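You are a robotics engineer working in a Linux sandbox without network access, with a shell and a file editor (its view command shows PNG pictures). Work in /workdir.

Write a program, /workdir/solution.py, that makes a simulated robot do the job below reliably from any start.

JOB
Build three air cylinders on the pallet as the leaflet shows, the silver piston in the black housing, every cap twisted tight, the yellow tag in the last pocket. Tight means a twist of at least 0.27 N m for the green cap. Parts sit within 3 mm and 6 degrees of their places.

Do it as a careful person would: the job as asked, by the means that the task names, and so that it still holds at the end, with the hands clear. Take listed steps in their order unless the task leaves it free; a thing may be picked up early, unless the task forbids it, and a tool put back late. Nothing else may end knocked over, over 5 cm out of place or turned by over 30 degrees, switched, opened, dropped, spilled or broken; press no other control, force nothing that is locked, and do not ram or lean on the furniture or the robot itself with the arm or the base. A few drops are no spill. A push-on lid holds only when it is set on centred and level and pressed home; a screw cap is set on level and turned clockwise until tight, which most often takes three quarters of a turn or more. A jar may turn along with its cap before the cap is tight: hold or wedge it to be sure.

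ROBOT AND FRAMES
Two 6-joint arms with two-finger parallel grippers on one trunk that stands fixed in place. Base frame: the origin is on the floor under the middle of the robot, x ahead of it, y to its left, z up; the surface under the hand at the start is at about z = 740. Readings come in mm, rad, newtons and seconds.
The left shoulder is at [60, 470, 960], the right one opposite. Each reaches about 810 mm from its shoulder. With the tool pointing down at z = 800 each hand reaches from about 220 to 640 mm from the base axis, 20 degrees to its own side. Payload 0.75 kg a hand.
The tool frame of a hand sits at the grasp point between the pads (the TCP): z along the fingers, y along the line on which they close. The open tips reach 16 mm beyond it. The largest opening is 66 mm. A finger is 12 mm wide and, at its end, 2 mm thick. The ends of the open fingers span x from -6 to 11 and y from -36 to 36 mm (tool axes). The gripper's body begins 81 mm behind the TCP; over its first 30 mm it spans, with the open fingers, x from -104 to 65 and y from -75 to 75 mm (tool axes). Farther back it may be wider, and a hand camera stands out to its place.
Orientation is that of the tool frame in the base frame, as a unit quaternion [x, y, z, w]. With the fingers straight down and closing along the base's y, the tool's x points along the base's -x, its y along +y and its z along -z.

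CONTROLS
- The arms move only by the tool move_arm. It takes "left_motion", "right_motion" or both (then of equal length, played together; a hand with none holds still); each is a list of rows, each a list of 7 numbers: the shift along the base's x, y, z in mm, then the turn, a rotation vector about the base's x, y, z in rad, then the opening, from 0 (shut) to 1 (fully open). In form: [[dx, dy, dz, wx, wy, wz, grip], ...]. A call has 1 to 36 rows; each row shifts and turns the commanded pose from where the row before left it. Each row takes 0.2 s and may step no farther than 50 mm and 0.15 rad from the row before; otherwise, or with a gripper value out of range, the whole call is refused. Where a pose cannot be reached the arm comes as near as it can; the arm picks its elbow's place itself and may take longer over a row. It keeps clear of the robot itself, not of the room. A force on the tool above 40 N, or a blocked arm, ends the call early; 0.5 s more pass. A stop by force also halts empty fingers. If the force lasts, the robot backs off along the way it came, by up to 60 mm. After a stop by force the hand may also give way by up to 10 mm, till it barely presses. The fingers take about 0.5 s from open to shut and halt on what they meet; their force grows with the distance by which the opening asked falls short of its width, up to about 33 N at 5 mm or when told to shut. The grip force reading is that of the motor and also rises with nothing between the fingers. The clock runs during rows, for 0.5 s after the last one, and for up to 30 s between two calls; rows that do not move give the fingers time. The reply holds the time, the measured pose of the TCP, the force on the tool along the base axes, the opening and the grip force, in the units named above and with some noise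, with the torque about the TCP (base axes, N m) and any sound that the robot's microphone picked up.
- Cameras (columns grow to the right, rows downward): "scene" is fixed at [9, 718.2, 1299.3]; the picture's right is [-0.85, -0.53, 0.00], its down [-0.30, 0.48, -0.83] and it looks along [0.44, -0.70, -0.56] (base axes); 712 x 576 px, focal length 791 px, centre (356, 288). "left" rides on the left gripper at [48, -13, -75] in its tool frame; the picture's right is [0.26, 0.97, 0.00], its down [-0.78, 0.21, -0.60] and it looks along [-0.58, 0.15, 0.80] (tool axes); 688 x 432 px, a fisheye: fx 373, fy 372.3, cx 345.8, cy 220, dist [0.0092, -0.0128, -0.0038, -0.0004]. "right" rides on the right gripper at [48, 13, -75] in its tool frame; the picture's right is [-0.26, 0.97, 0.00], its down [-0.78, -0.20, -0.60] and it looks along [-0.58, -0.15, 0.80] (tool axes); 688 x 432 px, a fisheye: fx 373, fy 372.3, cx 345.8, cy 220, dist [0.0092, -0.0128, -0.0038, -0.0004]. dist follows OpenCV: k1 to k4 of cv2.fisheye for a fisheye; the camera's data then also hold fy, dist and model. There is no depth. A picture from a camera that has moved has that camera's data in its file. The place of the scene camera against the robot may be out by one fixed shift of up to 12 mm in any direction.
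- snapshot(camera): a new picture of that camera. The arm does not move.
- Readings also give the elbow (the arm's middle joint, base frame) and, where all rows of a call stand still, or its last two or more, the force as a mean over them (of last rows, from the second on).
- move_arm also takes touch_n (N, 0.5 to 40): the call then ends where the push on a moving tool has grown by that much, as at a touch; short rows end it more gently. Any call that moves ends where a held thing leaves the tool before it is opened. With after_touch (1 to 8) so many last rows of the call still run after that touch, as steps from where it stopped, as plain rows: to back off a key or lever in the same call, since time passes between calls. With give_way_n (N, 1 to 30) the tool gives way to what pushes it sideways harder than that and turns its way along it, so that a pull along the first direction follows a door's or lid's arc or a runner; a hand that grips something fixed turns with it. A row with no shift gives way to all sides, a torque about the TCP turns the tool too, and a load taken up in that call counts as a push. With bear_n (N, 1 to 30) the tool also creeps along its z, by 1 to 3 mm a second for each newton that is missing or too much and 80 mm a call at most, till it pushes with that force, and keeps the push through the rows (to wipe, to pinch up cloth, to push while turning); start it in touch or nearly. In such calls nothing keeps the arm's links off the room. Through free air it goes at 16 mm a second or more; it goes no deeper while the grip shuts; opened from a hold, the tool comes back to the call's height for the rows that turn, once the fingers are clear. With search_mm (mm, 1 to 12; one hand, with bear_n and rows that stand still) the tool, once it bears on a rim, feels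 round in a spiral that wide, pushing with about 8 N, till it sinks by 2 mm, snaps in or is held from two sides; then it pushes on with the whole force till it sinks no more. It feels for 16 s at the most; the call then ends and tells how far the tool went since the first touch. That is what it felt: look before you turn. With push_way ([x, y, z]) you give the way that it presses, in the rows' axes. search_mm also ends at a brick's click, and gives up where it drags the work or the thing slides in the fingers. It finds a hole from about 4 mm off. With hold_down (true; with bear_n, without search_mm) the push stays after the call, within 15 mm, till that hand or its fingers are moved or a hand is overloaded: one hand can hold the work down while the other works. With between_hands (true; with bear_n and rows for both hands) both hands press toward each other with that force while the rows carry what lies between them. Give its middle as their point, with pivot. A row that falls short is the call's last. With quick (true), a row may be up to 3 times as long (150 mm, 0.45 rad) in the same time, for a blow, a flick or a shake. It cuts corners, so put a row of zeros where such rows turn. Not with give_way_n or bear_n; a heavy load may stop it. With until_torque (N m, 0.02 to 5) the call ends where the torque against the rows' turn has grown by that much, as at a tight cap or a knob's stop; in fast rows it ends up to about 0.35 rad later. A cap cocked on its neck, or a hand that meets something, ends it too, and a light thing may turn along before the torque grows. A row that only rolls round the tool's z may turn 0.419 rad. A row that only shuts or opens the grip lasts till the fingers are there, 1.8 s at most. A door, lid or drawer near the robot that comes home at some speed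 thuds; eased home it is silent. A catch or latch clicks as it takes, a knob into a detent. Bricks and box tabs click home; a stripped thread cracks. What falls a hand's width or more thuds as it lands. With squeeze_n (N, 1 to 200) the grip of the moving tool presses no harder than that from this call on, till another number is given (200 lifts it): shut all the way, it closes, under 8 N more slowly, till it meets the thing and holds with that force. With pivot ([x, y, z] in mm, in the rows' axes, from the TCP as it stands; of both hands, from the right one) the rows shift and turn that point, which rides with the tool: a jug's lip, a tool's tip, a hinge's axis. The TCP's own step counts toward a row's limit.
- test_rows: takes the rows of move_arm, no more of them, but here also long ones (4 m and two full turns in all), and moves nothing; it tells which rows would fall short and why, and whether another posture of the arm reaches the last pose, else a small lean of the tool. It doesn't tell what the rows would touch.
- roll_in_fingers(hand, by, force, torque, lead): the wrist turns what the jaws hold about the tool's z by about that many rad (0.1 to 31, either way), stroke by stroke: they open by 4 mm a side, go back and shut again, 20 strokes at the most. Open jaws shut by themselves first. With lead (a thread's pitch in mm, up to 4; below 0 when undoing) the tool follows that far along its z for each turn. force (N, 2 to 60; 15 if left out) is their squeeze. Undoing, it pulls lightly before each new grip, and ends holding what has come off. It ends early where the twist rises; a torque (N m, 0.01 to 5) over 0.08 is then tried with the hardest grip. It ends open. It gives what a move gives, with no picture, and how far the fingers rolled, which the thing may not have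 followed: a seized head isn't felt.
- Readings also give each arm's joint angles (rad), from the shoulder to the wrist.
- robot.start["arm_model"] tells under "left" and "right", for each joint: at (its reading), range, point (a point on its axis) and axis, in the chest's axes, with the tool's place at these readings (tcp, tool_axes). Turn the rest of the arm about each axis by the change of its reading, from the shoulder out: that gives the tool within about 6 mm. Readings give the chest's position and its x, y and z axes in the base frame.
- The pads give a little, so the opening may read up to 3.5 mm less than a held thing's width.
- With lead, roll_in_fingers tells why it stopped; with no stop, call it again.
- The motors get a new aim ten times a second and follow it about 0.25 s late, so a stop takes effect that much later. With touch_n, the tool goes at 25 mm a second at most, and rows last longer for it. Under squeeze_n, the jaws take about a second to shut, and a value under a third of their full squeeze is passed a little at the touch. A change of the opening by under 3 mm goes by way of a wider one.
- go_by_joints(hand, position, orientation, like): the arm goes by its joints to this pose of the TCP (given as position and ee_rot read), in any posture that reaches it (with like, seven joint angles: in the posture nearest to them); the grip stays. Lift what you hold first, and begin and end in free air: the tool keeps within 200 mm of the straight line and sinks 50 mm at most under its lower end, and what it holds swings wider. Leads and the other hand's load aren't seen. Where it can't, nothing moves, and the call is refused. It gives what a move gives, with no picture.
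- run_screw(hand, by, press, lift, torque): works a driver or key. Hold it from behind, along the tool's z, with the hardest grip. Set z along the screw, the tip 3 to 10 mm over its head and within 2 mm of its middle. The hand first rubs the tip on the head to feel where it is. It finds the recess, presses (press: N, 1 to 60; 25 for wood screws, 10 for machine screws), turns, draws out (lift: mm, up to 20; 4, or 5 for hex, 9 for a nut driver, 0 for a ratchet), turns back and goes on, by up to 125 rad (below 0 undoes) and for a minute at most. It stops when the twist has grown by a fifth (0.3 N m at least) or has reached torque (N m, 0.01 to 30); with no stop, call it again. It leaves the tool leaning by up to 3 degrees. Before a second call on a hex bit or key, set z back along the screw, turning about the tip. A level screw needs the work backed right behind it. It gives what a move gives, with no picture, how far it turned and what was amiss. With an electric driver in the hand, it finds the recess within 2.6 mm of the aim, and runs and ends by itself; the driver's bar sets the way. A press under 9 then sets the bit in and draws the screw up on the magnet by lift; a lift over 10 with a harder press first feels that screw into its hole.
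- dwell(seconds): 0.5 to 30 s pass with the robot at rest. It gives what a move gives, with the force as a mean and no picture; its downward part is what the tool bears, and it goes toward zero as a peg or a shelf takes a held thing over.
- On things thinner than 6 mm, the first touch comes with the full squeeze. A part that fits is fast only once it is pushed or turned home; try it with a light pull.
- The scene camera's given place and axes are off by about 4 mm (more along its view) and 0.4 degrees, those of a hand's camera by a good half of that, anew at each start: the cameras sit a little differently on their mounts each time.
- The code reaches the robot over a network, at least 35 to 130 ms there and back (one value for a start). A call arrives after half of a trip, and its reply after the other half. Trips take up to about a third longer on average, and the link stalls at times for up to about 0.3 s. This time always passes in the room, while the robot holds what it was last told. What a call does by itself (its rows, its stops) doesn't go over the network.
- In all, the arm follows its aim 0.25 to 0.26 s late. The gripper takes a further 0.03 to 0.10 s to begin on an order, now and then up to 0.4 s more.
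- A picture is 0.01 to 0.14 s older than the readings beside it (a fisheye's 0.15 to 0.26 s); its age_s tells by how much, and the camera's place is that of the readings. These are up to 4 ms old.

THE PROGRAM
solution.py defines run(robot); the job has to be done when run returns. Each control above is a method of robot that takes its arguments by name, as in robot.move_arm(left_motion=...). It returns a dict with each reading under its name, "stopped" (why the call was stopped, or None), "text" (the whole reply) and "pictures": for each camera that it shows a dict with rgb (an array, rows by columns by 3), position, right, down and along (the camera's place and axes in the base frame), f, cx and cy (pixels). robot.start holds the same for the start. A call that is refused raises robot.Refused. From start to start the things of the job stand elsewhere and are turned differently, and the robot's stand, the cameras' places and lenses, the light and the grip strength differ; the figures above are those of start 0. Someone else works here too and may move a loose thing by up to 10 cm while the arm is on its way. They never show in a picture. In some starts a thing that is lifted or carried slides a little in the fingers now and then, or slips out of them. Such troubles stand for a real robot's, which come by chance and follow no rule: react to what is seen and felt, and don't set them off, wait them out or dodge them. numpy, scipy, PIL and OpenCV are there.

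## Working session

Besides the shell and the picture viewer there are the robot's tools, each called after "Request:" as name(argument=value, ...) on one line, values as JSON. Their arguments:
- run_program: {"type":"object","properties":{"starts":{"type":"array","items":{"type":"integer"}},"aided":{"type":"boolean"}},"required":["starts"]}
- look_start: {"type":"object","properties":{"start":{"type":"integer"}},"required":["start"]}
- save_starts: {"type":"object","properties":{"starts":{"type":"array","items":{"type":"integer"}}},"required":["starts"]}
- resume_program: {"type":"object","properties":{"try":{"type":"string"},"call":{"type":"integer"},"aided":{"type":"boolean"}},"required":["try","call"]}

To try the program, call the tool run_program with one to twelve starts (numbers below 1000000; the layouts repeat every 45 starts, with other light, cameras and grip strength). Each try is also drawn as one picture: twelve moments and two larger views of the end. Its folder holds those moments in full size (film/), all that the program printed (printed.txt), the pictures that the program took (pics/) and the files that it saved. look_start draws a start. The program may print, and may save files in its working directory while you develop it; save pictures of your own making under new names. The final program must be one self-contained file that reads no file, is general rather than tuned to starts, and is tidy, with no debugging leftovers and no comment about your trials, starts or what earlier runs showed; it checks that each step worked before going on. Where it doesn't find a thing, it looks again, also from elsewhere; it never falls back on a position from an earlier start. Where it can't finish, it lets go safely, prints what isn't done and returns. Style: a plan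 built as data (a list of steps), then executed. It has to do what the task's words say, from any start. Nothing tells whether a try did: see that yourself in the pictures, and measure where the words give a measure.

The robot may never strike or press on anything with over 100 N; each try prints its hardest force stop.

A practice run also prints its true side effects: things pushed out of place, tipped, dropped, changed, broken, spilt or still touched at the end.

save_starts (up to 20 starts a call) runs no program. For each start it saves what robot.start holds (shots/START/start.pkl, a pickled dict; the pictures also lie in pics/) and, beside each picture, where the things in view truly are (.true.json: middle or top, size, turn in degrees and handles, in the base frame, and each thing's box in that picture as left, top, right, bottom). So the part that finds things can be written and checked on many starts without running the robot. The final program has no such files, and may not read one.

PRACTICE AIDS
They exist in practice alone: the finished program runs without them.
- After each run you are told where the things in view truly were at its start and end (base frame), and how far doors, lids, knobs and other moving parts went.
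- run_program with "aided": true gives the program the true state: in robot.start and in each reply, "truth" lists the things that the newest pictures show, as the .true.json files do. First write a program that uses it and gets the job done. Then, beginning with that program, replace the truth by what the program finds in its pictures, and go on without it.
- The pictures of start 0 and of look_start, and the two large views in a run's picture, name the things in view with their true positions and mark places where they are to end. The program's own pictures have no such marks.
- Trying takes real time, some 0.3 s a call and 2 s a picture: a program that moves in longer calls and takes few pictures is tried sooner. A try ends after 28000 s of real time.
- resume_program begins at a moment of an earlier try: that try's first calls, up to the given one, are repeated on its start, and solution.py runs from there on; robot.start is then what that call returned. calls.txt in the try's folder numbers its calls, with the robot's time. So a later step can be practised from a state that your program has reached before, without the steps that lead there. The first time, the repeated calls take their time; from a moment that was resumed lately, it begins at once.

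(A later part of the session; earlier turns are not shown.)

```bash
cd /workdir; ls; wc -l src/*; cat build.sh; cat src/a_geometry.py src/b_view.py
```

```text
__pycache__
build.sh
dev.py
exp.py
exp10.py
exp14.py
exp16.py
exp17.py
exp24.py
exp25.py
exp26.py
exp28.py
head71.py
lay.py
lib.py
mont.py
off.py
old
pair.py
pair2.py
pair3.py
pair4.py
pair5.py
pics
replay.py
runs
shapefit.py
shots
show.py
solution.py
src
src_old1
src_old2
start0
stiff.py
t.py
t2.py
t3.py
tickets
top.py
truth.py
v
  112 src/a_geometry.py
  239 src/b_view.py
  275 src/c_arm.py
  165 src/d_pallet.py
  194 src/e_parts.py
   42 src/f_room.py
   79 src/g_survey.py
  225 src/h_bench.py
 1331 total
#!/bin/bash
# usage: build.sh [extra.py] -> development solution.py = src + extra ; build.sh final -> clean solution.py
cd /workdir
(echo "import sys; sys.path.insert(0,'/workdir'); import dev"; cat src/*.py) > lib.py
if [ "$1" = final ]; then cat src/*.py | grep -v '#DBG' > solution.py; else cat lib.py $1 > solution.py; fi
"""Builds three air cylinders and sets the data tag on the pallet, in the leaflet's order.

Lengths are in mm and angles in rad. A pose is a 4 x 4 matrix in the base frame.
"""
import copy
import functools
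import itertools
from dataclasses import dataclass, field

import cv2
import numpy as np
from scipy import ndimage
from scipy.spatial import ConvexHull
from scipy.spatial.transform import Rotation

# ---------------------------------------------------------------------------- geometry

DEG = np.pi / 180
UP = np.array([0.0, 0.0, 1.0])


def turn(vector):
    return Rotation.from_rotvec(np.array(vector, float)).as_matrix()


def turn_of(matrix):
    return Rotation.from_matrix(matrix).as_rotvec()


def rot_y(angle):
    c, s = np.cos(angle), np.sin(angle)
    return np.array([[c, 0, s], [0, 1, 0], [-s, 0, c]])


def rot_z(angle):
    c, s = np.cos(angle), np.sin(angle)
    return np.array([[c, -s, 0], [s, c, 0], [0, 0, 1]])


def pose(position, axes=np.eye(3)):
    result = np.eye(4)
    result[:3, :3], result[:3, 3] = axes, position
    return result


def inverse(frame):
    return pose(-frame[:3, :3].T @ frame[:3, 3], frame[:3, :3].T)


def carry(frame, points):
    return np.asarray(points, float) @ frame[:3, :3].T + frame[:3, 3]


def nudged(frame, twist):
    """The frame shifted by twist[:3] and turned about its own origin by twist[3:]."""
    return pose(frame[:3, 3] + twist[:3], turn(twist[3:]) @ frame[:3, :3])


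def shifted(frame, shift):
    return pose(frame[:3, 3] + shift, frame[:3, :3])


def spun(frame, centre, angle):
    """The frame turned about the vertical through centre."""
    return pose(centre + rot_z(angle) @ (frame[:3, 3] - centre), rot_z(angle) @ frame[:3, :3])


def twist_between(start, end):
    return np.r_[end[:3, 3] - start[:3, 3], turn_of(end[:3, :3] @ start[:3, :3].T)]


def stretch(start, end, step, swing=0.14):
    """Poses along the straight line from start to end, at most step mm and swing rad apart."""
    twist = twist_between(start, end)
    count = int(max(1, np.ceil(norm(twist[:3]) / step), np.ceil(norm(twist[3:]) / swing)))
    return [nudged(start, twist * k / count) for k in range(1, count + 1)]


def norm(vectors):
    return np.linalg.norm(vectors, axis=-1)


def unit(vectors):
    return vectors / np.maximum(norm(vectors), 1e-9)[..., None]


def wrap(angle, period=2 * np.pi):
    return (angle + period / 2) % period - period / 2


def tilt_of(frame):
    return np.arccos(np.clip(frame[2, 2], -1, 1))


def yaw_of(frame):
    return np.arctan2(frame[1, 0], frame[0, 0])


def tool_axes(heading, lean):
    """Fingers down and closing level, their tips leaning forward along the heading."""
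    return rot_z(heading) @ rot_y(-lean) @ np.diag([-1.0, 1.0, -1.0])


def heading_and_lean(tool):
    heading = np.arctan2(-tool[0, 1], tool[1, 1])
    return heading, np.arctan2(tool[:3, 2] @ rot_z(heading)[:, 0], -tool[2, 2])


class Setback(Exception):
    """A step did not work out and may be tried again."""


# ---------------------------------------------------------------------------- pictures

class View:
    """A picture with the pose of its camera, and the pixels that the fingers leave free."""

    def __init__(self, picture):
        self.rgb = np.asarray(picture["rgb"])
        axes = np.array([picture["right"], picture["down"], picture["along"]], float).T
        self.camera = pose(picture["position"], Rotation.from_matrix(axes).as_matrix())
        self.focal = np.array([picture["f"], picture.get("fy", picture["f"])])
        self.centre = np.array([picture["cx"], picture["cy"]])
        self.dist = picture.get("dist")
        self.free = np.ones(self.rgb.shape[:2], bool)
        smooth = cv2.GaussianBlur(self.rgb.astype(np.float32), (0, 0), 0.7)
        self.colour = smooth / np.percentile(smooth.mean(2), 75)

    @property
    def eye(self):
        return self.camera[:3, 3]

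    def slopes(self):
        """The change of colour from column to column and from row to row, against the brightness there."""
        return [np.float32(np.gradient(self.colour, axis=axis) / (norm(self.colour) + 0.2)[..., None]) for axis in (1, 0)]

    def bend(self, angle):
        return 1 + angle ** 2 * np.polyval(self.dist[::-1], angle ** 2)

    def project(self, points):
        local = (np.asarray(points, float) - self.eye) @ self.camera[:3, :3]
        if self.dist is None:
            return local[..., :2] / local[..., 2:] * self.focal + self.centre
        radius = norm(local[..., :2]) + 1e-9
        angle = np.minimum(np.arctan2(radius, local[..., 2]), 1.3)
        return local[..., :2] * (angle * self.bend(angle) / radius)[..., None] * self.focal + self.centre

    def rays(self, pixels):
        flat = (np.asarray(pixels, float) - self.centre) / self.focal
        depth = np.ones(flat.shape[:-1])
        if self.dist is not None:
            angle = radius = norm(flat) + 1e-9
            for _ in range(6):
                angle = radius / self.bend(angle)
            depth = radius / np.tan(angle)
        return unit(np.concatenate([flat, depth[..., None]], -1)) @ self.camera[:3, :3].T

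    def on_level(self, pixels, height):
        rays = self.rays(pixels)
        return self.eye + rays * ((height - self.eye[2]) / np.minimum(rays[..., 2], -1e-3))[..., None]

    def shows(self, pixels, border=4):
        rows, columns = self.free.shape
        u, v = np.clip(pixels[..., 0], 0, columns - 1), np.clip(pixels[..., 1], 0, rows - 1)
        inside = (u >= border) & (u < columns - border) & (v >= border) & (v < rows - border)
        return inside & self.free[v.astype(int), u.astype(int)]

    def hide(self, corners, margin=0):
        """Marks the pixels behind the convex body with these corners as hidden."""
        share = np.linspace(0, 1, 7)[:, None, None, None]
        points = (corners[:, None] * share + corners[None] * (1 - share)).reshape(-1, 3)
        hull = cv2.convexHull(np.round(self.project(points)).astype(np.int32))
        hidden = np.zeros(self.free.shape, np.uint8)
        cv2.fillConvexPoly(hidden, hull, 1)
        cv2.polylines(hidden, [hull], True, 1, 2 * margin + 1)
        self.free = self.free & (hidden == 0)

    def drift(self, point, shifts):
        """By how many pixels things near the point move with each of the shifts."""
        return (self.project(point + shifts) - self.project(point))[:, None]

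    def pixels_per_mm(self, point):
        return self.focal[0] / norm(point - self.eye)


def sample(image, pixels):
    """The image's values at these pixels, interpolated."""
    flat = pixels.reshape(-1, 2).astype(np.float32)
    grid = np.pad(flat, ((0, -len(flat) % 1000), (0, 0))).reshape(-1, 1000, 2)
    values = cv2.remap(image, grid, None, cv2.INTER_LINEAR, borderMode=cv2.BORDER_REPLICATE)
    return values.reshape(-1, *image.shape[2:])[:len(flat)].reshape(pixels.shape[:-1] + image.shape[2:])


# An outline is an array of edge points. Each has its place, its direction along the edge, a direction
# across the edge and the change of colour that way, which is zero where it may be any.

ANY, LIGHT = np.zeros(3), unit(np.ones(3))
RED, GREEN = unit(np.array([1, -0.5, -0.5])), unit(np.array([-0.5, 1, -0.5]))
YELLOW, BRONZE = unit(np.array([0.5, 0.5, -1])), unit(np.array([1, 0, -1.0]))


def circle(radius, height, change, centre=(0, 0), count=48):
    """A level circle, with this change of colour from its inside to its outside."""
    angle = np.linspace(0, 2 * np.pi, count, endpoint=False)
    outward = np.stack([np.cos(angle), np.sin(angle), 0 * angle], 1)
    return np.stack([radius * outward + [*centre, height], np.cross(UP, outward), outward,
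                     np.tile(change, (count, 1))], 1)


def line(start, end, across, change, count):
    start, end = np.array(start, float), np.array(end, float)
    places = start + np.linspace(0.1, 0.9, count)[:, None] * (end - start)
    return np.stack([places, *(np.tile(row, (count, 1)) for row in (unit(end - start), across, change))], 1)


def drum(eye, radius, low, high, change, count=48):
    """The silhouette of an upright cylinder as it is seen from the eye."""
    pieces = []
    for height, way in ((low, -1), (high, 1)):
        rim = circle(radius, height, change, count=count)
        wall_shows = rim[:, 2] @ eye > radius
        rim[:, 2, 2] = way
        pieces.append(rim[wall_shows != (way * (eye[2] - height) > 0)])
    if norm(eye[:2]) > 1.5 * radius:
        for side in (1, -1):
            outward = rot_z(np.arctan2(eye[1], eye[0]) + side * np.arccos(radius / norm(eye[:2])))[:, 0]
            pieces.append(line(radius * outward + low * UP, radius * outward + high * UP, outward, change,
                               int(1 + (high - low) * count / radius / 12)))
    return np.concatenate(pieces)


def crosses(eye, outline, radius, low, high):
    """Which of the outline's lines of sight run through this upright cylinder, before or behind their point."""
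    rays = outline[:, 0] - eye
    ends = np.sort((np.array([low, high]) - eye[2]) / (rays[:, 2:] + 1e-9), 1)
    nearest = np.clip(-(rays[:, :2] @ eye[:2]) / (norm(rays[:, :2]) ** 2 + 1e-9), ends[:, 0], ends[:, 1])
    return norm(eye[:2] + nearest[:, None] * rays[:, :2]) < radius


def projected_outline(view, outline, frame):
    """Places, pixels, pixel normals and changes of colour of the outline's points that the view shows."""
    places = carry(frame, outline[:, 0])
    pixels = view.project(places)
    along = view.project(places + 0.1 * outline[:, 1] @ frame[:3, :3].T) - pixels
    across = view.project(places + 0.1 * outline[:, 2] @ frame[:3, :3].T) - pixels
    normals = unit(along[:, ::-1] * [1, -1])
    normals *= np.sign(np.sum(normals * across, 1))[:, None]
    shown = view.shows(pixels)
    return places[shown], pixels[shown], normals[shown], outline[shown, 3]


def edge_strength(slope, changes):
    return np.where(changes.any(-1), np.sum(slope * changes, -1), norm(slope))


def nearest_edges(view, pixels, normals, changes, reach):
    """Offset along each normal, and contrast, of the best edge within reach pixels."""
    steps = np.arange(-np.ceil(reach) - 1, np.ceil(reach) + 1.1, 0.5)
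    lanes = pixels[:, None] + normals[:, None] * steps[:, None]
    aside = normals[:, None, ::-1] * [1, -1]
    profile = sum(sample(view.colour, lanes + k * aside) for k in (-1, 0, 1)) / 3
    slope = edge_strength(profile[:, 2:] - profile[:, :-2], changes[:, None])
    before, at, after, steps = slope[:, :-2], slope[:, 1:-1], slope[:, 2:], steps[2:-2]
    peaks = np.where((at >= before) & (at >= after), at, 0) / (norm(profile[:, 2:-2]) + 0.2)
    peaks *= view.shows(lanes[:, 2:-2], 1)
    best = np.argmax(np.sqrt(np.maximum(peaks, 0)) * (1 - 0.4 * (steps / reach) ** 2), 1)
    before, at, after, contrast = (a[np.arange(len(best)), best] for a in (before, at, after, peaks))
    return steps[best] + 0.25 * (before - after) / np.minimum(before - 2 * at + after, -1e-6), contrast


@dataclass
class Fit:
    frame: np.ndarray
    covariance: np.ndarray
    matched: int = 0
    shown: int = 0

    @property
    def share(self):
        return self.matched / max(self.shown, 1)


def spread(*deviations):
    return np.diag(np.square(deviations, dtype=float))


def fit_outline(views, outline_at, expected, covariance, reaches, start=None, faint=0.015, noise=0.8):
    """The pose near the expected one at which the outline lies on the edges of the views.

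    outline_at gives the outline as it is seen from a point of the thing's own frame.
    """
    fit = Fit(expected if start is None else start, covariance)
    prior = np.linalg.inv(covariance)
    for reach in reaches:
        slopes, misses, shown = [np.zeros((0, 6))], [np.zeros(0)], 0
        for view in views:
            outline = outline_at(carry(inverse(fit.frame), view.eye))
            places, pixels, normals, changes = projected_outline(view, outline, fit.frame)
            if len(places):
                offset, strength = nearest_edges(view, pixels, normals, changes, reach)
                slope = np.stack([np.sum((view.project(places + 0.01 * axis) - pixels) * normals, 1)
                                  for axis in np.eye(3)], 1) / 0.01
                slopes.append(np.c_[slope, np.cross(places - fit.frame[:3, 3], slope)][strength > faint])
                misses.append(offset[strength > faint])
                shown += len(places)
        slopes, misses = np.concatenate(slopes), np.concatenate(misses)
        step, so_far = np.zeros(6), twist_between(expected, fit.frame)
        for width in np.array([3, 2, 1.4, 1, 1]) * max(0.5, reach / 6):
            weights = 1 / (1 + ((misses - slopes @ step) / width) ** 2) ** 2 / (noise * max(1, reach / 3)) ** 2
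            information = (slopes.T * weights) @ slopes + prior
            step = np.linalg.solve(information, (slopes.T * weights) @ misses - prior @ so_far)
        matched = int(np.sum(abs(misses - slopes @ step) < 0.8))
        fit = Fit(nudged(fit.frame, step), np.linalg.inv(information), matched, shown)
    return fit


def outline_scores(view, outline_at, frame, shifts):
    """For each shift of the frame, how well the view's edges run along the outline (1 at best, 0 by chance).

    Also gives the share of the outline that the view shows.
    """
    outline = outline_at(carry(inverse(frame), view.eye))
    _, pixels, normals, changes = projected_outline(view, outline, frame)
    if not len(pixels):
        return np.zeros(len(shifts)), 0.0
    pixels = pixels + view.drift(frame[:3, 3], shifts)
    slope = []
    for image in view.slopes:
        colours = sample(image, pixels)
        slope.append(np.einsum("spc,pc->sp", colours, np.where(changes.any(1)[:, None], changes, LIGHT)))
    across = slope[0] * normals[:, 0] + slope[1] * normals[:, 1]
    along = slope[0] * normals[:, 1] - slope[1] * normals[:, 0]
    sense = np.where(changes.any(1), across, abs(across))
    scores = (sense * abs(across) - along ** 2 * np.where(changes.any(1), 0, 1)) / (across ** 2 + along ** 2 + 1e-4)
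    return scores.mean(1), len(normals) / len(outline)


@dataclass(frozen=True)
class Colour:
    """Ranges of the logs of red and of blue over green, and of the brightness against the table's."""
    red: tuple = (-9, 9)
    blue: tuple = (-9, 9)
    light: tuple = (0, 9)

    def covers(self, colours):
        tints = np.log((colours + 0.02) / (colours[..., 1:2] + 0.02))
        values = np.stack([tints[..., 0], tints[..., 2], colours.mean(-1)], -1)
        low, high = np.transpose([self.red, self.blue, self.light])
        return np.all((values > low) & (values < high), -1)
```

```bash
cd /workdir; cat src/c_arm.py
```

```text
# ---------------------------------------------------------------------------- the arms

UPPER_ARM, FOREARM, HAND, ELBOW_OFFSET = 305.85, 300.0, 199.8, 0.196
JOINT_LOW = np.array([-3.0, -1.75, 0.42, -2.9, 0.2, -2.95])
JOINT_HIGH = np.array([3.0, 1.21, 3.0, 2.9, 2.15, 2.95])
EASY_LOW, EASY_HIGH = np.array([-2.0, -1.2, 1.0, -2.0, 0.7, -2.2]), np.array([2.0, 1.0, 2.8, 2.0, 1.9, 2.2])
EASY_SCALE = np.array([0.4, 0.2, 0.15, 0.4, 0.15, 0.4])
SHOULDER, ELBOW, WRIST = 1, 2, [3, 4]
# How far each joint trails its command and sags under it, in all postures and for each mm of reach.
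PLAY, PLAY_PER_MM = np.array([1.0, 1.7, 6.3, 3.7, 4.5, 2.0]) / 1000, np.array([0, 2.5e-5, 0, 0, 0, 0])
SAG, SAG_PER_MM = np.array([0, 0, 0.010, 0, 0, 0]), np.array([0, 4e-5, 0, 0, 0, 0])
# A dying shake that frees the elbow's and the wrist's joints and leaves them near their command.
SHAKE = np.outer([-30, 20, -14, 9, -5, 0], [0, 0, -0.75, 0.65, 1, 0]) / 1000
MAX_OPENING = 66.0
TIP = np.array([3.6, 0.0, 16.5])

# One finger, from its pad outward: the corners of its body and the lines of its silhouette.
FINGER_BODY = np.array([[8.6, 0, 16.6], [8.6, 2.3, 16.6], [-1.4, -0.3, 16.6], [-1.4, 2.3, 16.6],
                        [17, 0, -25], [16, 18, -20], [-16, 0, -25], [-16, 18, -20]])
FINGER_ROOT = np.array([[15, 0, -24], [16, 18, -22], [-16, 0, -22], [-16, 18, -22], [22, 3, -38], [23, 30, -36],
                        [-24, 0, -58], [-24, 30, -58], [25, 0, -58], [25, 30, -58]])
FINGER_LINES = [([5.22, -0.24, 16.55], [-1.18, -0.26, 16.55], [0, -1, 1], LIGHT, 8),
                ([-1.18, -0.26, 16.55], [-15.9, 3.78, -24.45], [-0.3, -1, 0], LIGHT, 20),
                ([8.44, 2.22, 16.55], [15.83, 17.14, -19.45], [1, 0.5, 1], LIGHT, 20)]


def on_both_fingers(points, opening):
    return [(np.asarray(points) + [0, opening / 2, 0]) * [1, side, 1] for side in (1, -1)]


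def finger_outline(opening):
    outline = np.concatenate([line(*edge) for edge in FINGER_LINES])
    outline[:, 0, 1] += opening / 2
    mirrored = outline.copy()
    mirrored[:, :3, 1] *= -1
    return np.concatenate([outline, mirrored])


class Arm:
    """One arm: its kinematics, its readings and moves that allow for the friction in its joints."""

    def __init__(self, robot, name):
        self.robot, self.name = robot, name
        self.side = 1 if name == "left" else -1
        self.shoulder = np.add(robot.start["chest position"], robot.start["arm_model"][name]["point"][1])
        self.errors = np.zeros(12)
        self.take_reading(robot.start)
        self.mount = inverse(self.read) @ View(robot.start["pictures"][name]).camera
        self.command = self.aim(self.backward(self.read))
        self.grip = min(1.0, self.opening / MAX_OPENING)

    def take_reading(self, reply):
        self.read = pose(reply[self.name + "_position"], Rotation.from_quat(reply[self.name + "_ee_rot"]).as_matrix())
        self.joints = np.delete(reply[self.name + "_joint angles"], 2)
        self.opening = reply[self.name + "_grip_width"]
        self.force = np.array(reply[self.name + "_force"])
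        self.moment = np.array(reply[self.name + "_moment"])

    def forward(self, joints):
        base = rot_z(-self.side * joints[0])
        forearm = base @ rot_y(joints[1] + joints[2])
        wrist = self.shoulder + UPPER_ARM * base @ rot_y(joints[1] + ELBOW_OFFSET)[:, 2] + FOREARM * forearm[:, 2]
        axes = forearm @ rot_z(-self.side * joints[3]) @ rot_y(joints[4]) @ rot_z(-self.side * joints[5])
        return pose(wrist + HAND * axes[:, 2], axes)

    def backward(self, tool):
        """The joints, elbow up, that bring the tool nearest to this pose."""
        wrist = tool[:3, 3] - HAND * tool[:3, 2] - self.shoulder
        bend = np.arccos(np.clip((wrist @ wrist - UPPER_ARM ** 2 - FOREARM ** 2) / (2 * UPPER_ARM * FOREARM), -1, 1))
        swing = np.arctan2(wrist[1], wrist[0])
        raised = np.arctan2(norm(wrist[:2]), wrist[2]) - np.arctan2(FOREARM * np.sin(bend),
                                                                    UPPER_ARM + FOREARM * np.cos(bend))
        rest = (rot_z(swing) @ rot_y(raised + bend)).T @ tool[:3, :3]
        return np.array([-self.side * swing, raised - ELBOW_OFFSET, bend + ELBOW_OFFSET,
                         -self.side * np.arctan2(rest[1, 2], rest[0, 2]), np.arccos(np.clip(rest[2, 2], -1, 1)),
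                         -self.side * np.arctan2(rest[2, 1], -rest[2, 0])])

    def correction(self, joints, errors=None):
        """What turns a read pose into the true one, given the errors of the joints and of the shoulder's seat."""
        errors = self.errors if errors is None else errors
        seat = nudged(pose(self.shoulder), errors[6:]) @ pose(-self.shoulder)
        return seat @ self.forward(joints + errors[:6]) @ inverse(self.forward(joints))

    @property
    def tool(self):
        return self.correction(self.joints) @ self.read

    def as_read(self, tool):
        read = tool
        for _ in range(3):
            read = inverse(self.correction(self.backward(read))) @ tool
        return read

    def joints_for(self, tool):
        return self.backward(inverse(self.correction(self.backward(tool))) @ tool)

    def strain(self, tool):
        """A cost that grows as the pose stretches the arm out or brings its joints near their ends."""
        joints = self.joints_for(tool)
        if np.any(joints < JOINT_LOW) or np.any(joints > JOINT_HIGH):
            return np.inf
        return np.sum((np.maximum(np.maximum(EASY_LOW - joints, joints - EASY_HIGH), 0) / EASY_SCALE) ** 2)

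    def bearing(self, point):
        return np.arctan2(point[1] - self.shoulder[1], point[0] - self.shoulder[0])

    def aim(self, joints, way=0.0):
        """The command that brings the arm to these joints, each coming this way (-1 to 1)."""
        reach = norm((self.forward(joints)[:3, 3] - self.shoulder)[:2])
        return self.forward(joints + (PLAY + PLAY_PER_MM * reach) * way - SAG - SAG_PER_MM * reach)

    def send(self, commands, rest=0, **options):
        """Moves the commanded pose through these poses. Returns why it stopped, if it did."""
        rows = []
        for command in commands:
            for passed in stretch(self.command, command, 48.0):
                rows.append([*map(float, twist_between(self.command, passed)), self.grip])
                self.command = passed
        rows += [[0.0] * 6 + [self.grip]] * rest
        for first in range(0, len(rows), 36):
            reply = self.robot.move_arm(**{self.name + "_motion": rows[first:first + 36]}, **options)
            for arm in (self, self.other):
                arm.take_reading(reply)
                if reply["stopped"]:
                    arm.command = arm.aim(arm.backward(arm.read))
            if reply["stopped"]:
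                return reply["stopped"]
        return None

    def course(self, path):
        """Commands that lead the joints along the path, first taking up their play wherever they turn round."""
        commands, joints, way = [], self.backward(self.read), None
        for wanted in path:
            before, way = way, np.clip((wanted - joints) / (0.004 if way is None else 0.002), -1, 1)
            if before is None or abs(way - before)[SHOULDER] > 1:
                commands.append(self.aim(joints, way))
            commands.append(self.aim(wanted, way))
            joints = wanted
        return commands

    def drive(self, commands, joints, rest=0, trust=0.6):
        """Sends commands that should end at these joints, and learns from where they really end."""
        stopped = self.send(commands, rest)
        if stopped:
            raise Setback(f"the {self.name} arm was stopped: {stopped}")
        self.command = nudged(self.command, trust * twist_between(self.forward(joints), self.read))

    def joints_along(self, tools, step):
        corners = [self.read] + [self.as_read(tool) for tool in tools]
        return [self.backward(passed) for start, end in zip(corners, corners[1:])
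                for passed in stretch(start, end, step)]

    def move(self, *tools, step=40.0, rest=0, trust=0.6):
        """Goes along straight lines by these true poses, and eases into the last."""
        path = self.joints_along(tools, step)
        before = path[-2] if len(path) > 1 else self.backward(self.read)
        if abs(path[-1] - before).max() > 0.03:
            path.insert(-1, 0.3 * before + 0.7 * path[-1])
        self.drive(self.course(path), path[-1], rest, trust)

    def swing(self, start, end):
        """Joints along the way on which all of them turn evenly, a row apart."""
        frames = [self.forward(joints) for joints in np.linspace(start, end, 9)]
        steps = np.array([twist_between(*pair) for pair in zip(frames, frames[1:])])
        count = 8 * max(norm(steps[:, :3]).max() / 44, norm(steps[:, 3:]).max() / 0.135)
        return list(np.linspace(start, end, int(count) + 2)[1:])

    def follow(self, path, rest=0):
        """Goes along these joints, and eases into the last."""
        before = path[-2] if len(path) > 1 else self.backward(self.read)
        if abs(path[-1] - before).max() > 0.03:
            path = path[:-1] + [0.3 * before + 0.7 * path[-1], path[-1]]
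        self.drive(self.course(path), path[-1], rest)

    def place_of(self, joints, point):
        return carry(self.correction(joints) @ self.forward(joints), point)

    def solve(self, point, target, free):
        """The joints that bring this point of the tool to the target when only the free ones move."""
        joints = self.backward(self.read)
        for _ in range(3):
            place = self.place_of(joints, point)
            slopes = np.stack([self.place_of(joints + 1e-4 * axis, point) - place for axis in np.eye(6)[free]], 1)
            joints[free] += 1e-4 * np.linalg.lstsq(slopes, target - place, rcond=None)[0]
        return joints

    def hover(self, tool, height):
        """The pose from which the shoulder alone brings the tool down by about this height."""
        joints = self.backward(tool)
        joints[SHOULDER] -= height / norm((tool[:3, 3] - self.shoulder)[:2])
        return self.forward(joints)

    def line_up(self, point, target, tolerance, by=SHOULDER, tries=7):
        """Sets the wrist so that the shoulder alone will bring this point of the tool down on the target.

        By the elbow, the point is brought right to the target.
        """
        for _ in range(tries):
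            joints = self.backward(self.read)
            change = (self.solve(point, target, [by, *WRIST]) - joints) * (SHAKE[0] != 0)
            astray = abs(change) * [0, 0, 2 * HAND, HAND, HAND, 0] > tolerance
            if not astray.any() or (by == ELBOW and norm(self.place_of(joints, point) - target) < tolerance):
                return True
            joints += change * astray
            self.drive([self.aim(joints + shake * astray) for shake in SHAKE], joints, trust=0.5)
        return False

    def sink(self, point, height, step=4.0):
        """The joints along which the shoulder alone brings this point of the tool to that height."""
        start, end = self.backward(self.read), self.backward(self.read)
        place = self.place_of(start, point)
        for _ in range(3):
            end[SHOULDER] += (self.place_of(end, point)[2] - height) / norm((place - self.shoulder)[:2])
        return list(np.linspace(start, end, int(np.ceil(abs(place[2] - height) / step)) + 1)[1:])

    def relax(self):
        """Takes the push off the joints, so that none creeps on later."""
        self.send([self.aim(self.backward(self.read))])

    def want_opening(self, opening):
        self.grip = float(np.clip(opening / MAX_OPENING, 0, 1))

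    def set_opening(self, opening):
        self.want_opening(opening)
        self.send([], rest=1)

    def raised(self, tool, height):
        """The pose lifted till the whole hand is above this height, and drawn in if the arm is too short for that."""
        tool = shifted(tool, UP * max(0, height - carry(tool, hand_points(self.side, 66))[:, 2].min()))
        for _ in range(30):
            if self.backward(tool)[ELBOW] > 0.6:
                break
            tool = shifted(tool, -5 * rot_z(self.bearing(tool[:3, 3] - HAND * tool[:3, 2]))[:, 0])
        return tool

    def route(self, goal, height, bow):
        """Joints on the way up to the height, across in a bow toward the robot, and down to the goal."""
        goal = self.as_read(goal)
        start, end = self.raised(self.read, height), self.raised(goal, height)
        swing = self.swing(self.backward(start), self.backward(end))
        bows = bow * np.sin(np.linspace(0, np.pi, len(swing) + 1)[1:])
        legs = (stretch(self.read, start, 35),
                [self.raised(shifted(self.forward(joints), [-back, 0, 0]), height) for joints, back in zip(swing, bows)],
                stretch(end, goal, 35))
        return [[self.backward(passed) for passed in leg] for leg in legs]

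    def look(self):
        """A picture by the hand's camera, with the readings that place it."""
        view = View(self.robot.snapshot(camera=self.name)["pictures"][self.name])
        view.arm, view.joints, view.read, view.opening = self, self.joints, self.read, self.opening
        self.place(view)
        self.hide_fingers(view)
        return view

    def place(self, view):
        view.camera = self.correction(view.joints) @ view.read @ self.mount

    def hide_fingers(self, view):
        view.free = np.ones_like(view.free)
        for body in on_both_fingers(FINGER_BODY, view.opening) + on_both_fingers(FINGER_ROOT, view.opening):
            view.hide(carry(view.camera @ inverse(self.mount), body), margin=4)

    def find_fingers(self, views):
        """Works out how the camera truly sits on the hand from the open fingers in its pictures."""
        view = copy.copy(views[0])
        view.camera, view.free = self.mount, np.ones_like(view.free)
        view.colour = np.max([other.colour for other in views], axis=0)
        fit = fit_outline([view], lambda eye: finger_outline(view.opening), np.eye(4),
                          spread(3, 3, 3, 0.003, 0.003, 0.003), (30, 20, 12, 7, 4, 3), faint=0.12)
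        if fit.share < 0.6:
            raise Setback(f"the {self.name} fingers do not show clearly")
        self.mount = inverse(fit.frame) @ self.mount
        for view in views:
            self.place(view)
            self.hide_fingers(view)
```

```bash
cd /workdir; cat src/d_pallet.py src/e_parts.py
```

```text
# ---------------------------------------------------------------------------- the pallet

TABLE, PALLET_TOP, POCKET_DEPTH = 740.0, 775.0, 4.0
POCKET_RADIUS, POCKET_X, POCKET_Y = 20.68, 59.42, 35.03
LABEL_Y, LABEL_HALF = -47.95, (25.1, 6.6)

# The leaflet's pockets, as seen from the pallet's label.
POCKETS = {"back left": (-POCKET_X, POCKET_Y), "back right": (POCKET_X, POCKET_Y),
           "front right": (POCKET_X, -POCKET_Y), "front left": (-POCKET_X, -POCKET_Y)}


def pallet_outline(pockets, label=True):
    x, y = LABEL_HALF
    edges = [circle(POCKET_RADIUS, 0, LIGHT, POCKETS[name], 40) for name in pockets]
    for side in (1, -1) if label else ():
        edges.append(line([-x, LABEL_Y + side * y, 0.7], [x, LABEL_Y + side * y, 0.7], [0, -side, 0], LIGHT, 14))
        edges.append(line([side * x, LABEL_Y - y, 0.7], [side * x, LABEL_Y + y, 0.7], [-side, 0, 0], LIGHT, 5))
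    return np.concatenate(edges)


class Calibration:
    """A Kalman filter that learns both arms' errors and the pallet's pose from views of the pallet.

    An arm has lasting errors in its joints and seat, and passing ones that change with its posture.
    """

    LASTING = np.r_[np.array([1.0, 0.6, 0.6, 2.5, 1.0, 4.0]) * DEG, 2.0, 2.0, 3.0, [0.3 * DEG] * 3]
    PASSING = np.array([0.05, 0.06, 0.09, 0.15, 0.15, 0.15]) * DEG
    ONE_VIEW = spread(0.15, 0.15, 0.15, 0.001, 0.001, 0.001)

    def __init__(self, arms):
        self.arms = arms
        self.slots = {arm.name: 3 + 18 * k + np.arange(18) for k, arm in enumerate(arms)}
        self.joints = {arm.name: arm.joints for arm in arms}
        self.state = np.zeros(39)
        self.covariance = spread(1, 1, 1, *self.LASTING, *self.PASSING, *self.LASTING, *self.PASSING)

    @property
    def pallet(self):
        return pose([*self.state[:2], PALLET_TOP], rot_z(self.state[2]))

    def set_pallet(self, frame, shift, swing):
        self.state[:3] = frame[0, 3], frame[1, 3], yaw_of(frame)
        self.covariance[:3], self.covariance[:, :3] = 0, 0
        self.loosen_pallet(shift, swing)

    def loosen_pallet(self, shift, swing):
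        self.covariance[:3, :3] += spread(shift, shift, swing)

    def errors(self, arm, state):
        own = state[self.slots[arm.name]]
        return np.r_[own[:6] + own[12:], own[6:12]]

    def follow(self, view):
        """Lets the passing errors fade by how far the joints have gone since the arm's last view."""
        arm = view.arm
        slots = self.slots[arm.name][12:]
        kept = np.ones(39)
        kept[slots] = np.exp(-abs(view.joints - self.joints[arm.name]) / 0.6)
        self.joints[arm.name] = view.joints
        self.state *= kept
        self.covariance *= np.outer(kept, kept)
        self.covariance[slots, slots] += self.PASSING ** 2 * (1 - kept[slots] ** 2)
        arm.errors = self.errors(arm, self.state)
        arm.place(view)

    def forget_passing(self, views):
        """Places these views anew by the lasting errors alone."""
        for arm in self.arms:
            slots = self.slots[arm.name][12:]
            self.state[slots], self.covariance[slots], self.covariance[:, slots] = 0, 0, 0
            self.covariance[slots, slots] = self.PASSING ** 2
            arm.errors = self.errors(arm, self.state)
        for view in views:
            view.arm.place(view)

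    def seen_pallet(self, view, state):
        """Where the pallet would show in the view if this state were the true one."""
        truly = view.arm.correction(view.joints, self.errors(view.arm, state))
        return view.arm.correction(view.joints) @ inverse(truly) @ pose([*state[:2], PALLET_TOP], rot_z(state[2]))

    def doubt(self, view):
        """How the pallet's pose in the view depends on the state, and how uncertain it is."""
        slopes = np.stack([twist_between(self.pallet, self.seen_pallet(view, self.state + 1e-5 * axis)) / 1e-5
                           for axis in np.eye(39)], 1)
        lever = np.eye(6)
        lever[:3, 3:] = np.cross(np.eye(3), self.pallet[:3, 3] - view.read[:3, 3]).T
        return slopes, slopes @ self.covariance @ slopes.T + lever @ self.ONE_VIEW @ lever.T

    def learn(self, view, outline, start=None, least=30):
        """Fits the pallet in the view and takes the result in. Returns the fit, or None if it is poor."""
        slopes, doubt = self.doubt(view)
        blur = np.sqrt(np.trace(doubt[:3, :3])) * view.pixels_per_mm(self.pallet[:3, 3])
        reaches = [reach for reach in (14, 9, 6) if reach < 4 * blur and (start is None or reach < 10)] + [4, 3, 2.5]
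        fit = fit_outline([view], lambda eye: outline, self.pallet, doubt, reaches, start=start)
        if fit.matched < least or fit.share < 0.5:
            return None
        gain = self.covariance @ slopes.T @ np.linalg.inv(doubt)
        state = self.state
        for _ in range(3):
            state = self.state + gain @ (twist_between(self.seen_pallet(view, state), fit.frame)
                                         + slopes @ (state - self.state))
        self.state = state
        self.covariance -= gain @ (doubt - fit.covariance) @ gain.T
        for arm in self.arms:
            arm.errors = self.errors(arm, self.state)
        view.arm.place(view)
        return fit


# The table as a map, with a cell every 1.5 mm.
CELL, MAP_CORNER = 1.5, np.array([150.0, -420.0])
MAP = MAP_CORNER + CELL * np.stack(np.meshgrid(np.arange(380), np.arange(620), indexing="ij"), -1)


def mapped(view, image, height):
    """The view's image laid on the map at this height, and the cells that it shows from near enough."""
    places = np.dstack([MAP, np.zeros(MAP.shape[:2]) + height])
    pixels = view.project(places)
    return sample(image, pixels), view.shows(pixels) & (norm(places - view.eye) < 2 * (view.eye[2] - height) + 40)


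def pocket_map(view):
    """For each cell, from 0 to 1: how much it looks like the middle of a pocket, a ring round a plain floor."""
    grey, shown = mapped(view, np.log(view.colour.mean(2) + 0.05), PALLET_TOP)
    slope = np.dstack(np.gradient(grey)) * shown[..., None]
    around = CELL * np.stack(np.mgrid[-16:17, -16:17], -1)
    ring, floor = np.exp(-(norm(around) - POCKET_RADIUS) ** 2), 1.0 * (norm(around) < 14)
    rough = cv2.filter2D(norm(slope), -1, floor / floor.sum())
    slope /= (norm(slope) + 0.02)[..., None]
    rim = sum(cv2.filter2D(slope[..., k], -1, unit(around)[..., k] * ring / ring.sum()) for k in (0, 1))
    return np.clip(rim / 0.3 - 1, 0, 1) * np.clip(2 - rough / 0.02, 0, 1)


def spot_pallet(views, blur, expected=None):
    """How many pockets fit the views at best, and the pallet's pose for that, up to half a turn."""
    pockets = 0
    for view in views:
        away = CELL * np.minimum(cv2.distanceTransform(np.uint8(pocket_map(view) < 0.3), cv2.DIST_L2, 5), 50)
        pockets = pockets + np.exp(-(away / blur) ** 2)
    pockets = np.sqrt(pockets)
    yaws, scales, near = np.arange(0, 180, 3) * DEG, [1.0], True
    if expected is not None:
        yaws, scales = yaw_of(expected) + np.arange(-14, 15, 2) * DEG, np.arange(0.91, 1.1, 0.03)
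        near = norm(MAP - expected[:2, 3]) < 50
    best = 0.0, None
    for yaw, scale in itertools.product(yaws, scales):
        steps = np.round(np.array(list(POCKETS.values())) @ rot_z(yaw)[:2, :2].T * scale / CELL).astype(int)
        score = near * sum(np.roll(pockets, -step, (0, 1)) for step in steps)
        if score.max() > best[0]:
            seen = np.r_[MAP[score == score.max()][0], PALLET_TOP]
            best = score.max(), pose(views[0].eye + (seen - views[0].eye) / scale, rot_z(yaw))
    return best


def print_on_label(views, pallet):
    """How strongly the views are patterned where this pose puts the pallet's label."""
    patch = np.mgrid[-22:22.1, LABEL_Y - 5:LABEL_Y + 5.1, 0.7:1].reshape(3, -1).T
    contrasts = []
    for view in views:
        pixels = view.project(carry(pallet, patch))
        if view.shows(pixels).mean() > 0.7:
            grey = sample(view.colour, pixels[view.shows(pixels)]).mean(1)
            contrasts.append(grey.std() / grey.mean())
    return np.median(contrasts) if contrasts else 0.1

# ---------------------------------------------------------------------------- the parts
# A part's frame has its origin in the middle of its foot and its z along its axis.

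RADIUS, HOUSING_HEIGHT, TUBE_HEIGHT, CAP_HEIGHT, CAP_PLATE = 19.9, 25.0, 23.0, 8.0, 3.6
CYLINDER_HEIGHT, THIRD = 28.8, 120 * DEG
REDDISH, GREENISH = Colour(red=(0.6, 9)), Colour(red=(-9, -0.5), blue=(-9, -0.15))
YELLOWISH, BRONZED = Colour(red=(-0.1, 0.35), blue=(-9, -0.6)), Colour(red=(0.08, 0.9), blue=(-1.6, -0.06))
BLACK, GREY = Colour(red=(-0.45, 0.2), light=(0, 0.33)), Colour((-0.28, 0.05), (-0.08, 0.26), (0.3, 9))
TEAL = Colour((-0.7, -0.3), (0.04, 0.35), (0.3, 0.8))


def housing_outline(eye, bore, shine, contrast):
    """The rim's inner edge, the tube's top and, if it stands out, the silhouette."""
    edges = [circle(16.9, HOUSING_HEIGHT, shine), circle(12.35, TUBE_HEIGHT, -shine, count=36),
             circle(bore, TUBE_HEIGHT, shine, count=36)] if eye[2] > HOUSING_HEIGHT + 0.4 * norm(eye[:2]) else []
    return np.concatenate(edges + [drum(eye, RADIUS, 0, HOUSING_HEIGHT, contrast, 60 if contrast.any() else 30)])


def piston_outline(eye, radius, contrast):
    """The silhouette; on a piston that hardly stands out, also the seal, the rod's end and its hole."""
    head, rod = drum(eye, radius, 0, 3, contrast, 36), drum(eye, 3.6, 3, 21, contrast, 16)
    if contrast.any():
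        return np.concatenate([head[~crosses(eye, head, 4.1, 3, 21)], rod[~crosses(eye, rod, radius + 0.5, 0, 3)]])
    if eye[2] < 3:
        rod = rod[~crosses(eye, rod, radius + 0.5, 0, 3)]
    else:
        head = head[~crosses(eye, head, 4.1, 3, 21)]
    seal = np.concatenate([circle(radius, 0.8, LIGHT, count=30), circle(radius, 2.2, LIGHT, count=30)])
    faces = seal[:, 2] @ unit(eye) > 0.3
    seal[:, 2] = np.sign(seal[:, 0, 2:] - 1.5) * UP
    return np.concatenate([head, rod, seal[faces]] + [circle(1.5, 21, LIGHT, count=8)] * int(unit(eye)[2] > 0.6))


def spring_wire():
    """Points of the wire, and its direction there: four turns between two closed ends."""
    angle = np.linspace(-1, 5, 90) * 2 * np.pi
    wire = np.stack([6.55 * np.cos(angle), 6.55 * np.sin(angle), np.clip(0.7 + 3.9 * angle / 2 / np.pi, 0.7, 16.3)], 1)
    return wire, unit(np.gradient(wire, axis=0))


def spring_outline(eye):
    """Both edges of the wire, or the silhouette from where the wire is too fine to see."""
    if norm(eye) > 195:
        return drum(eye, 7.2, 0.5, 16.5, -BRONZE, 30)
    wire, along = spring_wire()
    across = unit(np.cross(along, eye - wire))
    return np.concatenate([np.stack([wire + 0.75 * side * across, along, side * across, 0 * wire - BRONZE], 1)
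                           for side in (1, -1)])


def cap_outline(eye, top=CAP_HEIGHT):
    return drum(eye, RADIUS - 0.1, top - CAP_PLATE, top, -GREEN, 72)


def cylinder_outline(eye):
    return cap_outline(eye, CYLINDER_HEIGHT)


def tag_outline(eye):
    rings = [circle(radius + 0.65 * side, 18, side * YELLOW, count=24) for radius in (9.7, 13.7) for side in (1, -1)]
    return np.concatenate([drum(eye, RADIUS, 0, 18, -YELLOW, 60)] + rings * int(eye[2] > 40))


def ring(radius, height, count=16):
    return circle(radius, height, ANY, count=count)[:, 0]


@dataclass(frozen=True, eq=False)
class Kind:
    """A kind of part."""
    name: str
    colour: Colour
    skin: np.ndarray  # points at which it shows that colour
    outline: callable
    profile: tuple  # radius and height of the rims on which it can rest
    grip_depth: float  # how far under its top the tips take it
    mouth: float = 0.0  # how high over the pallet its foot is as it enters its place,
    seat: float = -POCKET_DEPTH  # and once it is in
    lying_tilt: float = None
    lying_grips: tuple = ()  # height and width of the places at which it can be taken when it lies
    phases: int = 1  # in how many turns about its axis it looks different
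    least_score: float = 0.4

    @property
    def height(self):
        return self.profile[-1][1]

    @property
    def radius(self):
        return max(radius for radius, _ in self.profile)

    @property
    def width(self):
        return 2 * self.profile[-1][0]

    def middle(self, frame):
        return carry(frame, UP * self.height / 2)

    def depth_under(self, axes):
        """How far the part reaches below its origin when it is turned this way."""
        return max(radius * norm(axes[2, :2]) - height * axes[2, 2] for radius, height in self.profile)

    def resting(self, axes, place, level):
        """The part's frame when it rests on the level with its middle over the place."""
        return pose([*(place[:2] - axes[:2, 2] * self.height / 2), level + self.depth_under(axes)], axes)

    def attitudes(self):
        """The ways in which it may stand or lie."""
        spins = [rot_z(2 * np.pi * k / self.phases) for k in range(self.phases)]
        if self.lying_tilt is None:
            return spins
        headings = np.arange(0, 180 if self.lying_tilt == 90 * DEG else 360, 15) * DEG
        return spins + [rot_z(heading) @ rot_y(self.lying_tilt) @ spin for heading in headings for spin in spins]


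def housing(name, colour, bore, shine, contrast):
    outline = functools.partial(housing_outline, bore=bore, shine=shine, contrast=contrast)
    return Kind(name, colour, ring(18.4, 24), outline, ((RADIUS, 0), (RADIUS, HOUSING_HEIGHT)), grip_depth=11)


def piston(name, colour, radius, contrast, least_score):
    outline = functools.partial(piston_outline, radius=radius, contrast=contrast)
    return Kind(name, colour, np.r_[ring(radius - 2, 3, 8), ring(1, 10, 4), ring(1, 16, 4)], outline,
                ((radius, 0), (radius, 3), (3.6, 21)), grip_depth=7, mouth=19, seat=-1, least_score=least_score,
                lying_tilt=np.pi / 2 + np.arctan2(radius - 3.6, 18), lying_grips=((13.5, 7.2), (1.5, 2 * radius)))


RED_HOUSING = housing("red housing", REDDISH, 10.5, np.array([1.0, 0, 0]), -RED)
BLACK_HOUSING = housing("black housing", BLACK, 8.5, LIGHT, LIGHT)
SILVER_HOUSING = housing("silver housing", GREY, 10.5, LIGHT, ANY)
BLACK_PISTON = piston("black piston", BLACK, 9.5, LIGHT, least_score=0.4)
SILVER_PISTON = piston("silver piston", GREY, 7.5, ANY, least_score=0.22)
SPRING = Kind("spring", BRONZED, spring_wire()[0][::3], spring_outline, ((7.5, 0), (7.5, 17)), grip_depth=6.5,
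              mouth=20, seat=2.5, lying_tilt=90 * DEG, lying_grips=((8.5, 15),), phases=6, least_score=0.15)
CAP = Kind("green cap", GREENISH, ring(9, CAP_HEIGHT), cap_outline,
           ((16.4, 0), (RADIUS, CAP_HEIGHT - CAP_PLATE), (RADIUS, CAP_HEIGHT)), grip_depth=3.3, mouth=21, seat=16.8)
TAG = Kind("yellow tag", YELLOWISH, ring(17, 18), tag_outline, ((RADIUS, 0), (RADIUS, 18)), grip_depth=8)
CYLINDER = Kind("cylinder", GREENISH, ring(9, CYLINDER_HEIGHT), cylinder_outline,
                ((RADIUS, 0), (RADIUS, CYLINDER_HEIGHT)), grip_depth=10)


@dataclass(eq=False)
class Part:
    kind: Kind
    frame: np.ndarray
    level: float
    score: float = 1.0

    @property
    def middle(self):
        return self.kind.middle(self.frame)

    @property
    def upright(self):
        return tilt_of(self.frame) < 30 * DEG


def turn_of_marks(view, frame, radius, height, half_width):
    """The yaw, up to a third of a turn, of three light marks on this circle of the frame, and how clear they are."""
    angles = np.arange(360) * DEG
    centre = carry(frame, UP * height)
    level = np.stack([np.cos(angles), np.sin(angles), -(frame[0, 2] * np.cos(angles) + frame[1, 2] * np.sin(angles))], 1)
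    pixels = view.project(centre + radius * level)
    light, shown = np.log(sample(view.colour, pixels)[:, 0] + 0.05), 1.0 * view.shows(pixels)

    def mean_about(half):
        total, count = (ndimage.uniform_filter1d(row, 2 * half + 1, mode="wrap") for row in (light * shown, shown))
        return total / np.maximum(count, 1e-3)

    clear = (shown * (mean_about(half_width) - mean_about(3 * half_width))).reshape(3, 120).sum(0)
    return angles[np.argmax(clear)], clear.max()


def best_frame(views, kind, frames, reach):
    """Of these frames, each shifted by up to reach mm, the one that the views bear out best, and its score."""
    step = max(reach / 16, 1.2 / max(view.pixels_per_mm(frames[0][:3, 3]) for view in views))
    ticks = step * np.arange(-np.ceil(reach / step), np.ceil(reach / step) + 1)
    shifts = np.array([(x, y, 0) for x in ticks for y in ticks])
    best = -1.0, frames[0]
    for frame in frames:
        total, weight = 0, 0.3
        for view in views:
            scores, share = outline_scores(view, kind.outline, frame, shifts)
            pixels = view.project(carry(frame, kind.skin))
            pixels = pixels[view.shows(pixels)] + view.drift(frame[:3, 3], shifts)
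            if pixels.size:
                scores *= np.minimum(kind.colour.covers(sample(view.colour, pixels)).mean(1) / 0.8, 1)
            if len(views) > 1:
                scores = cv2.blur(cv2.dilate(scores.reshape(len(ticks), -1), np.ones((4, 4))), (2, 2)).ravel()
            total, weight = total + scores * share ** 2, weight + share ** 2
        if total.max() / weight > best[0]:
            best = total.max() / weight, shifted(frame, shifts[np.argmax(total)])
    return best
```

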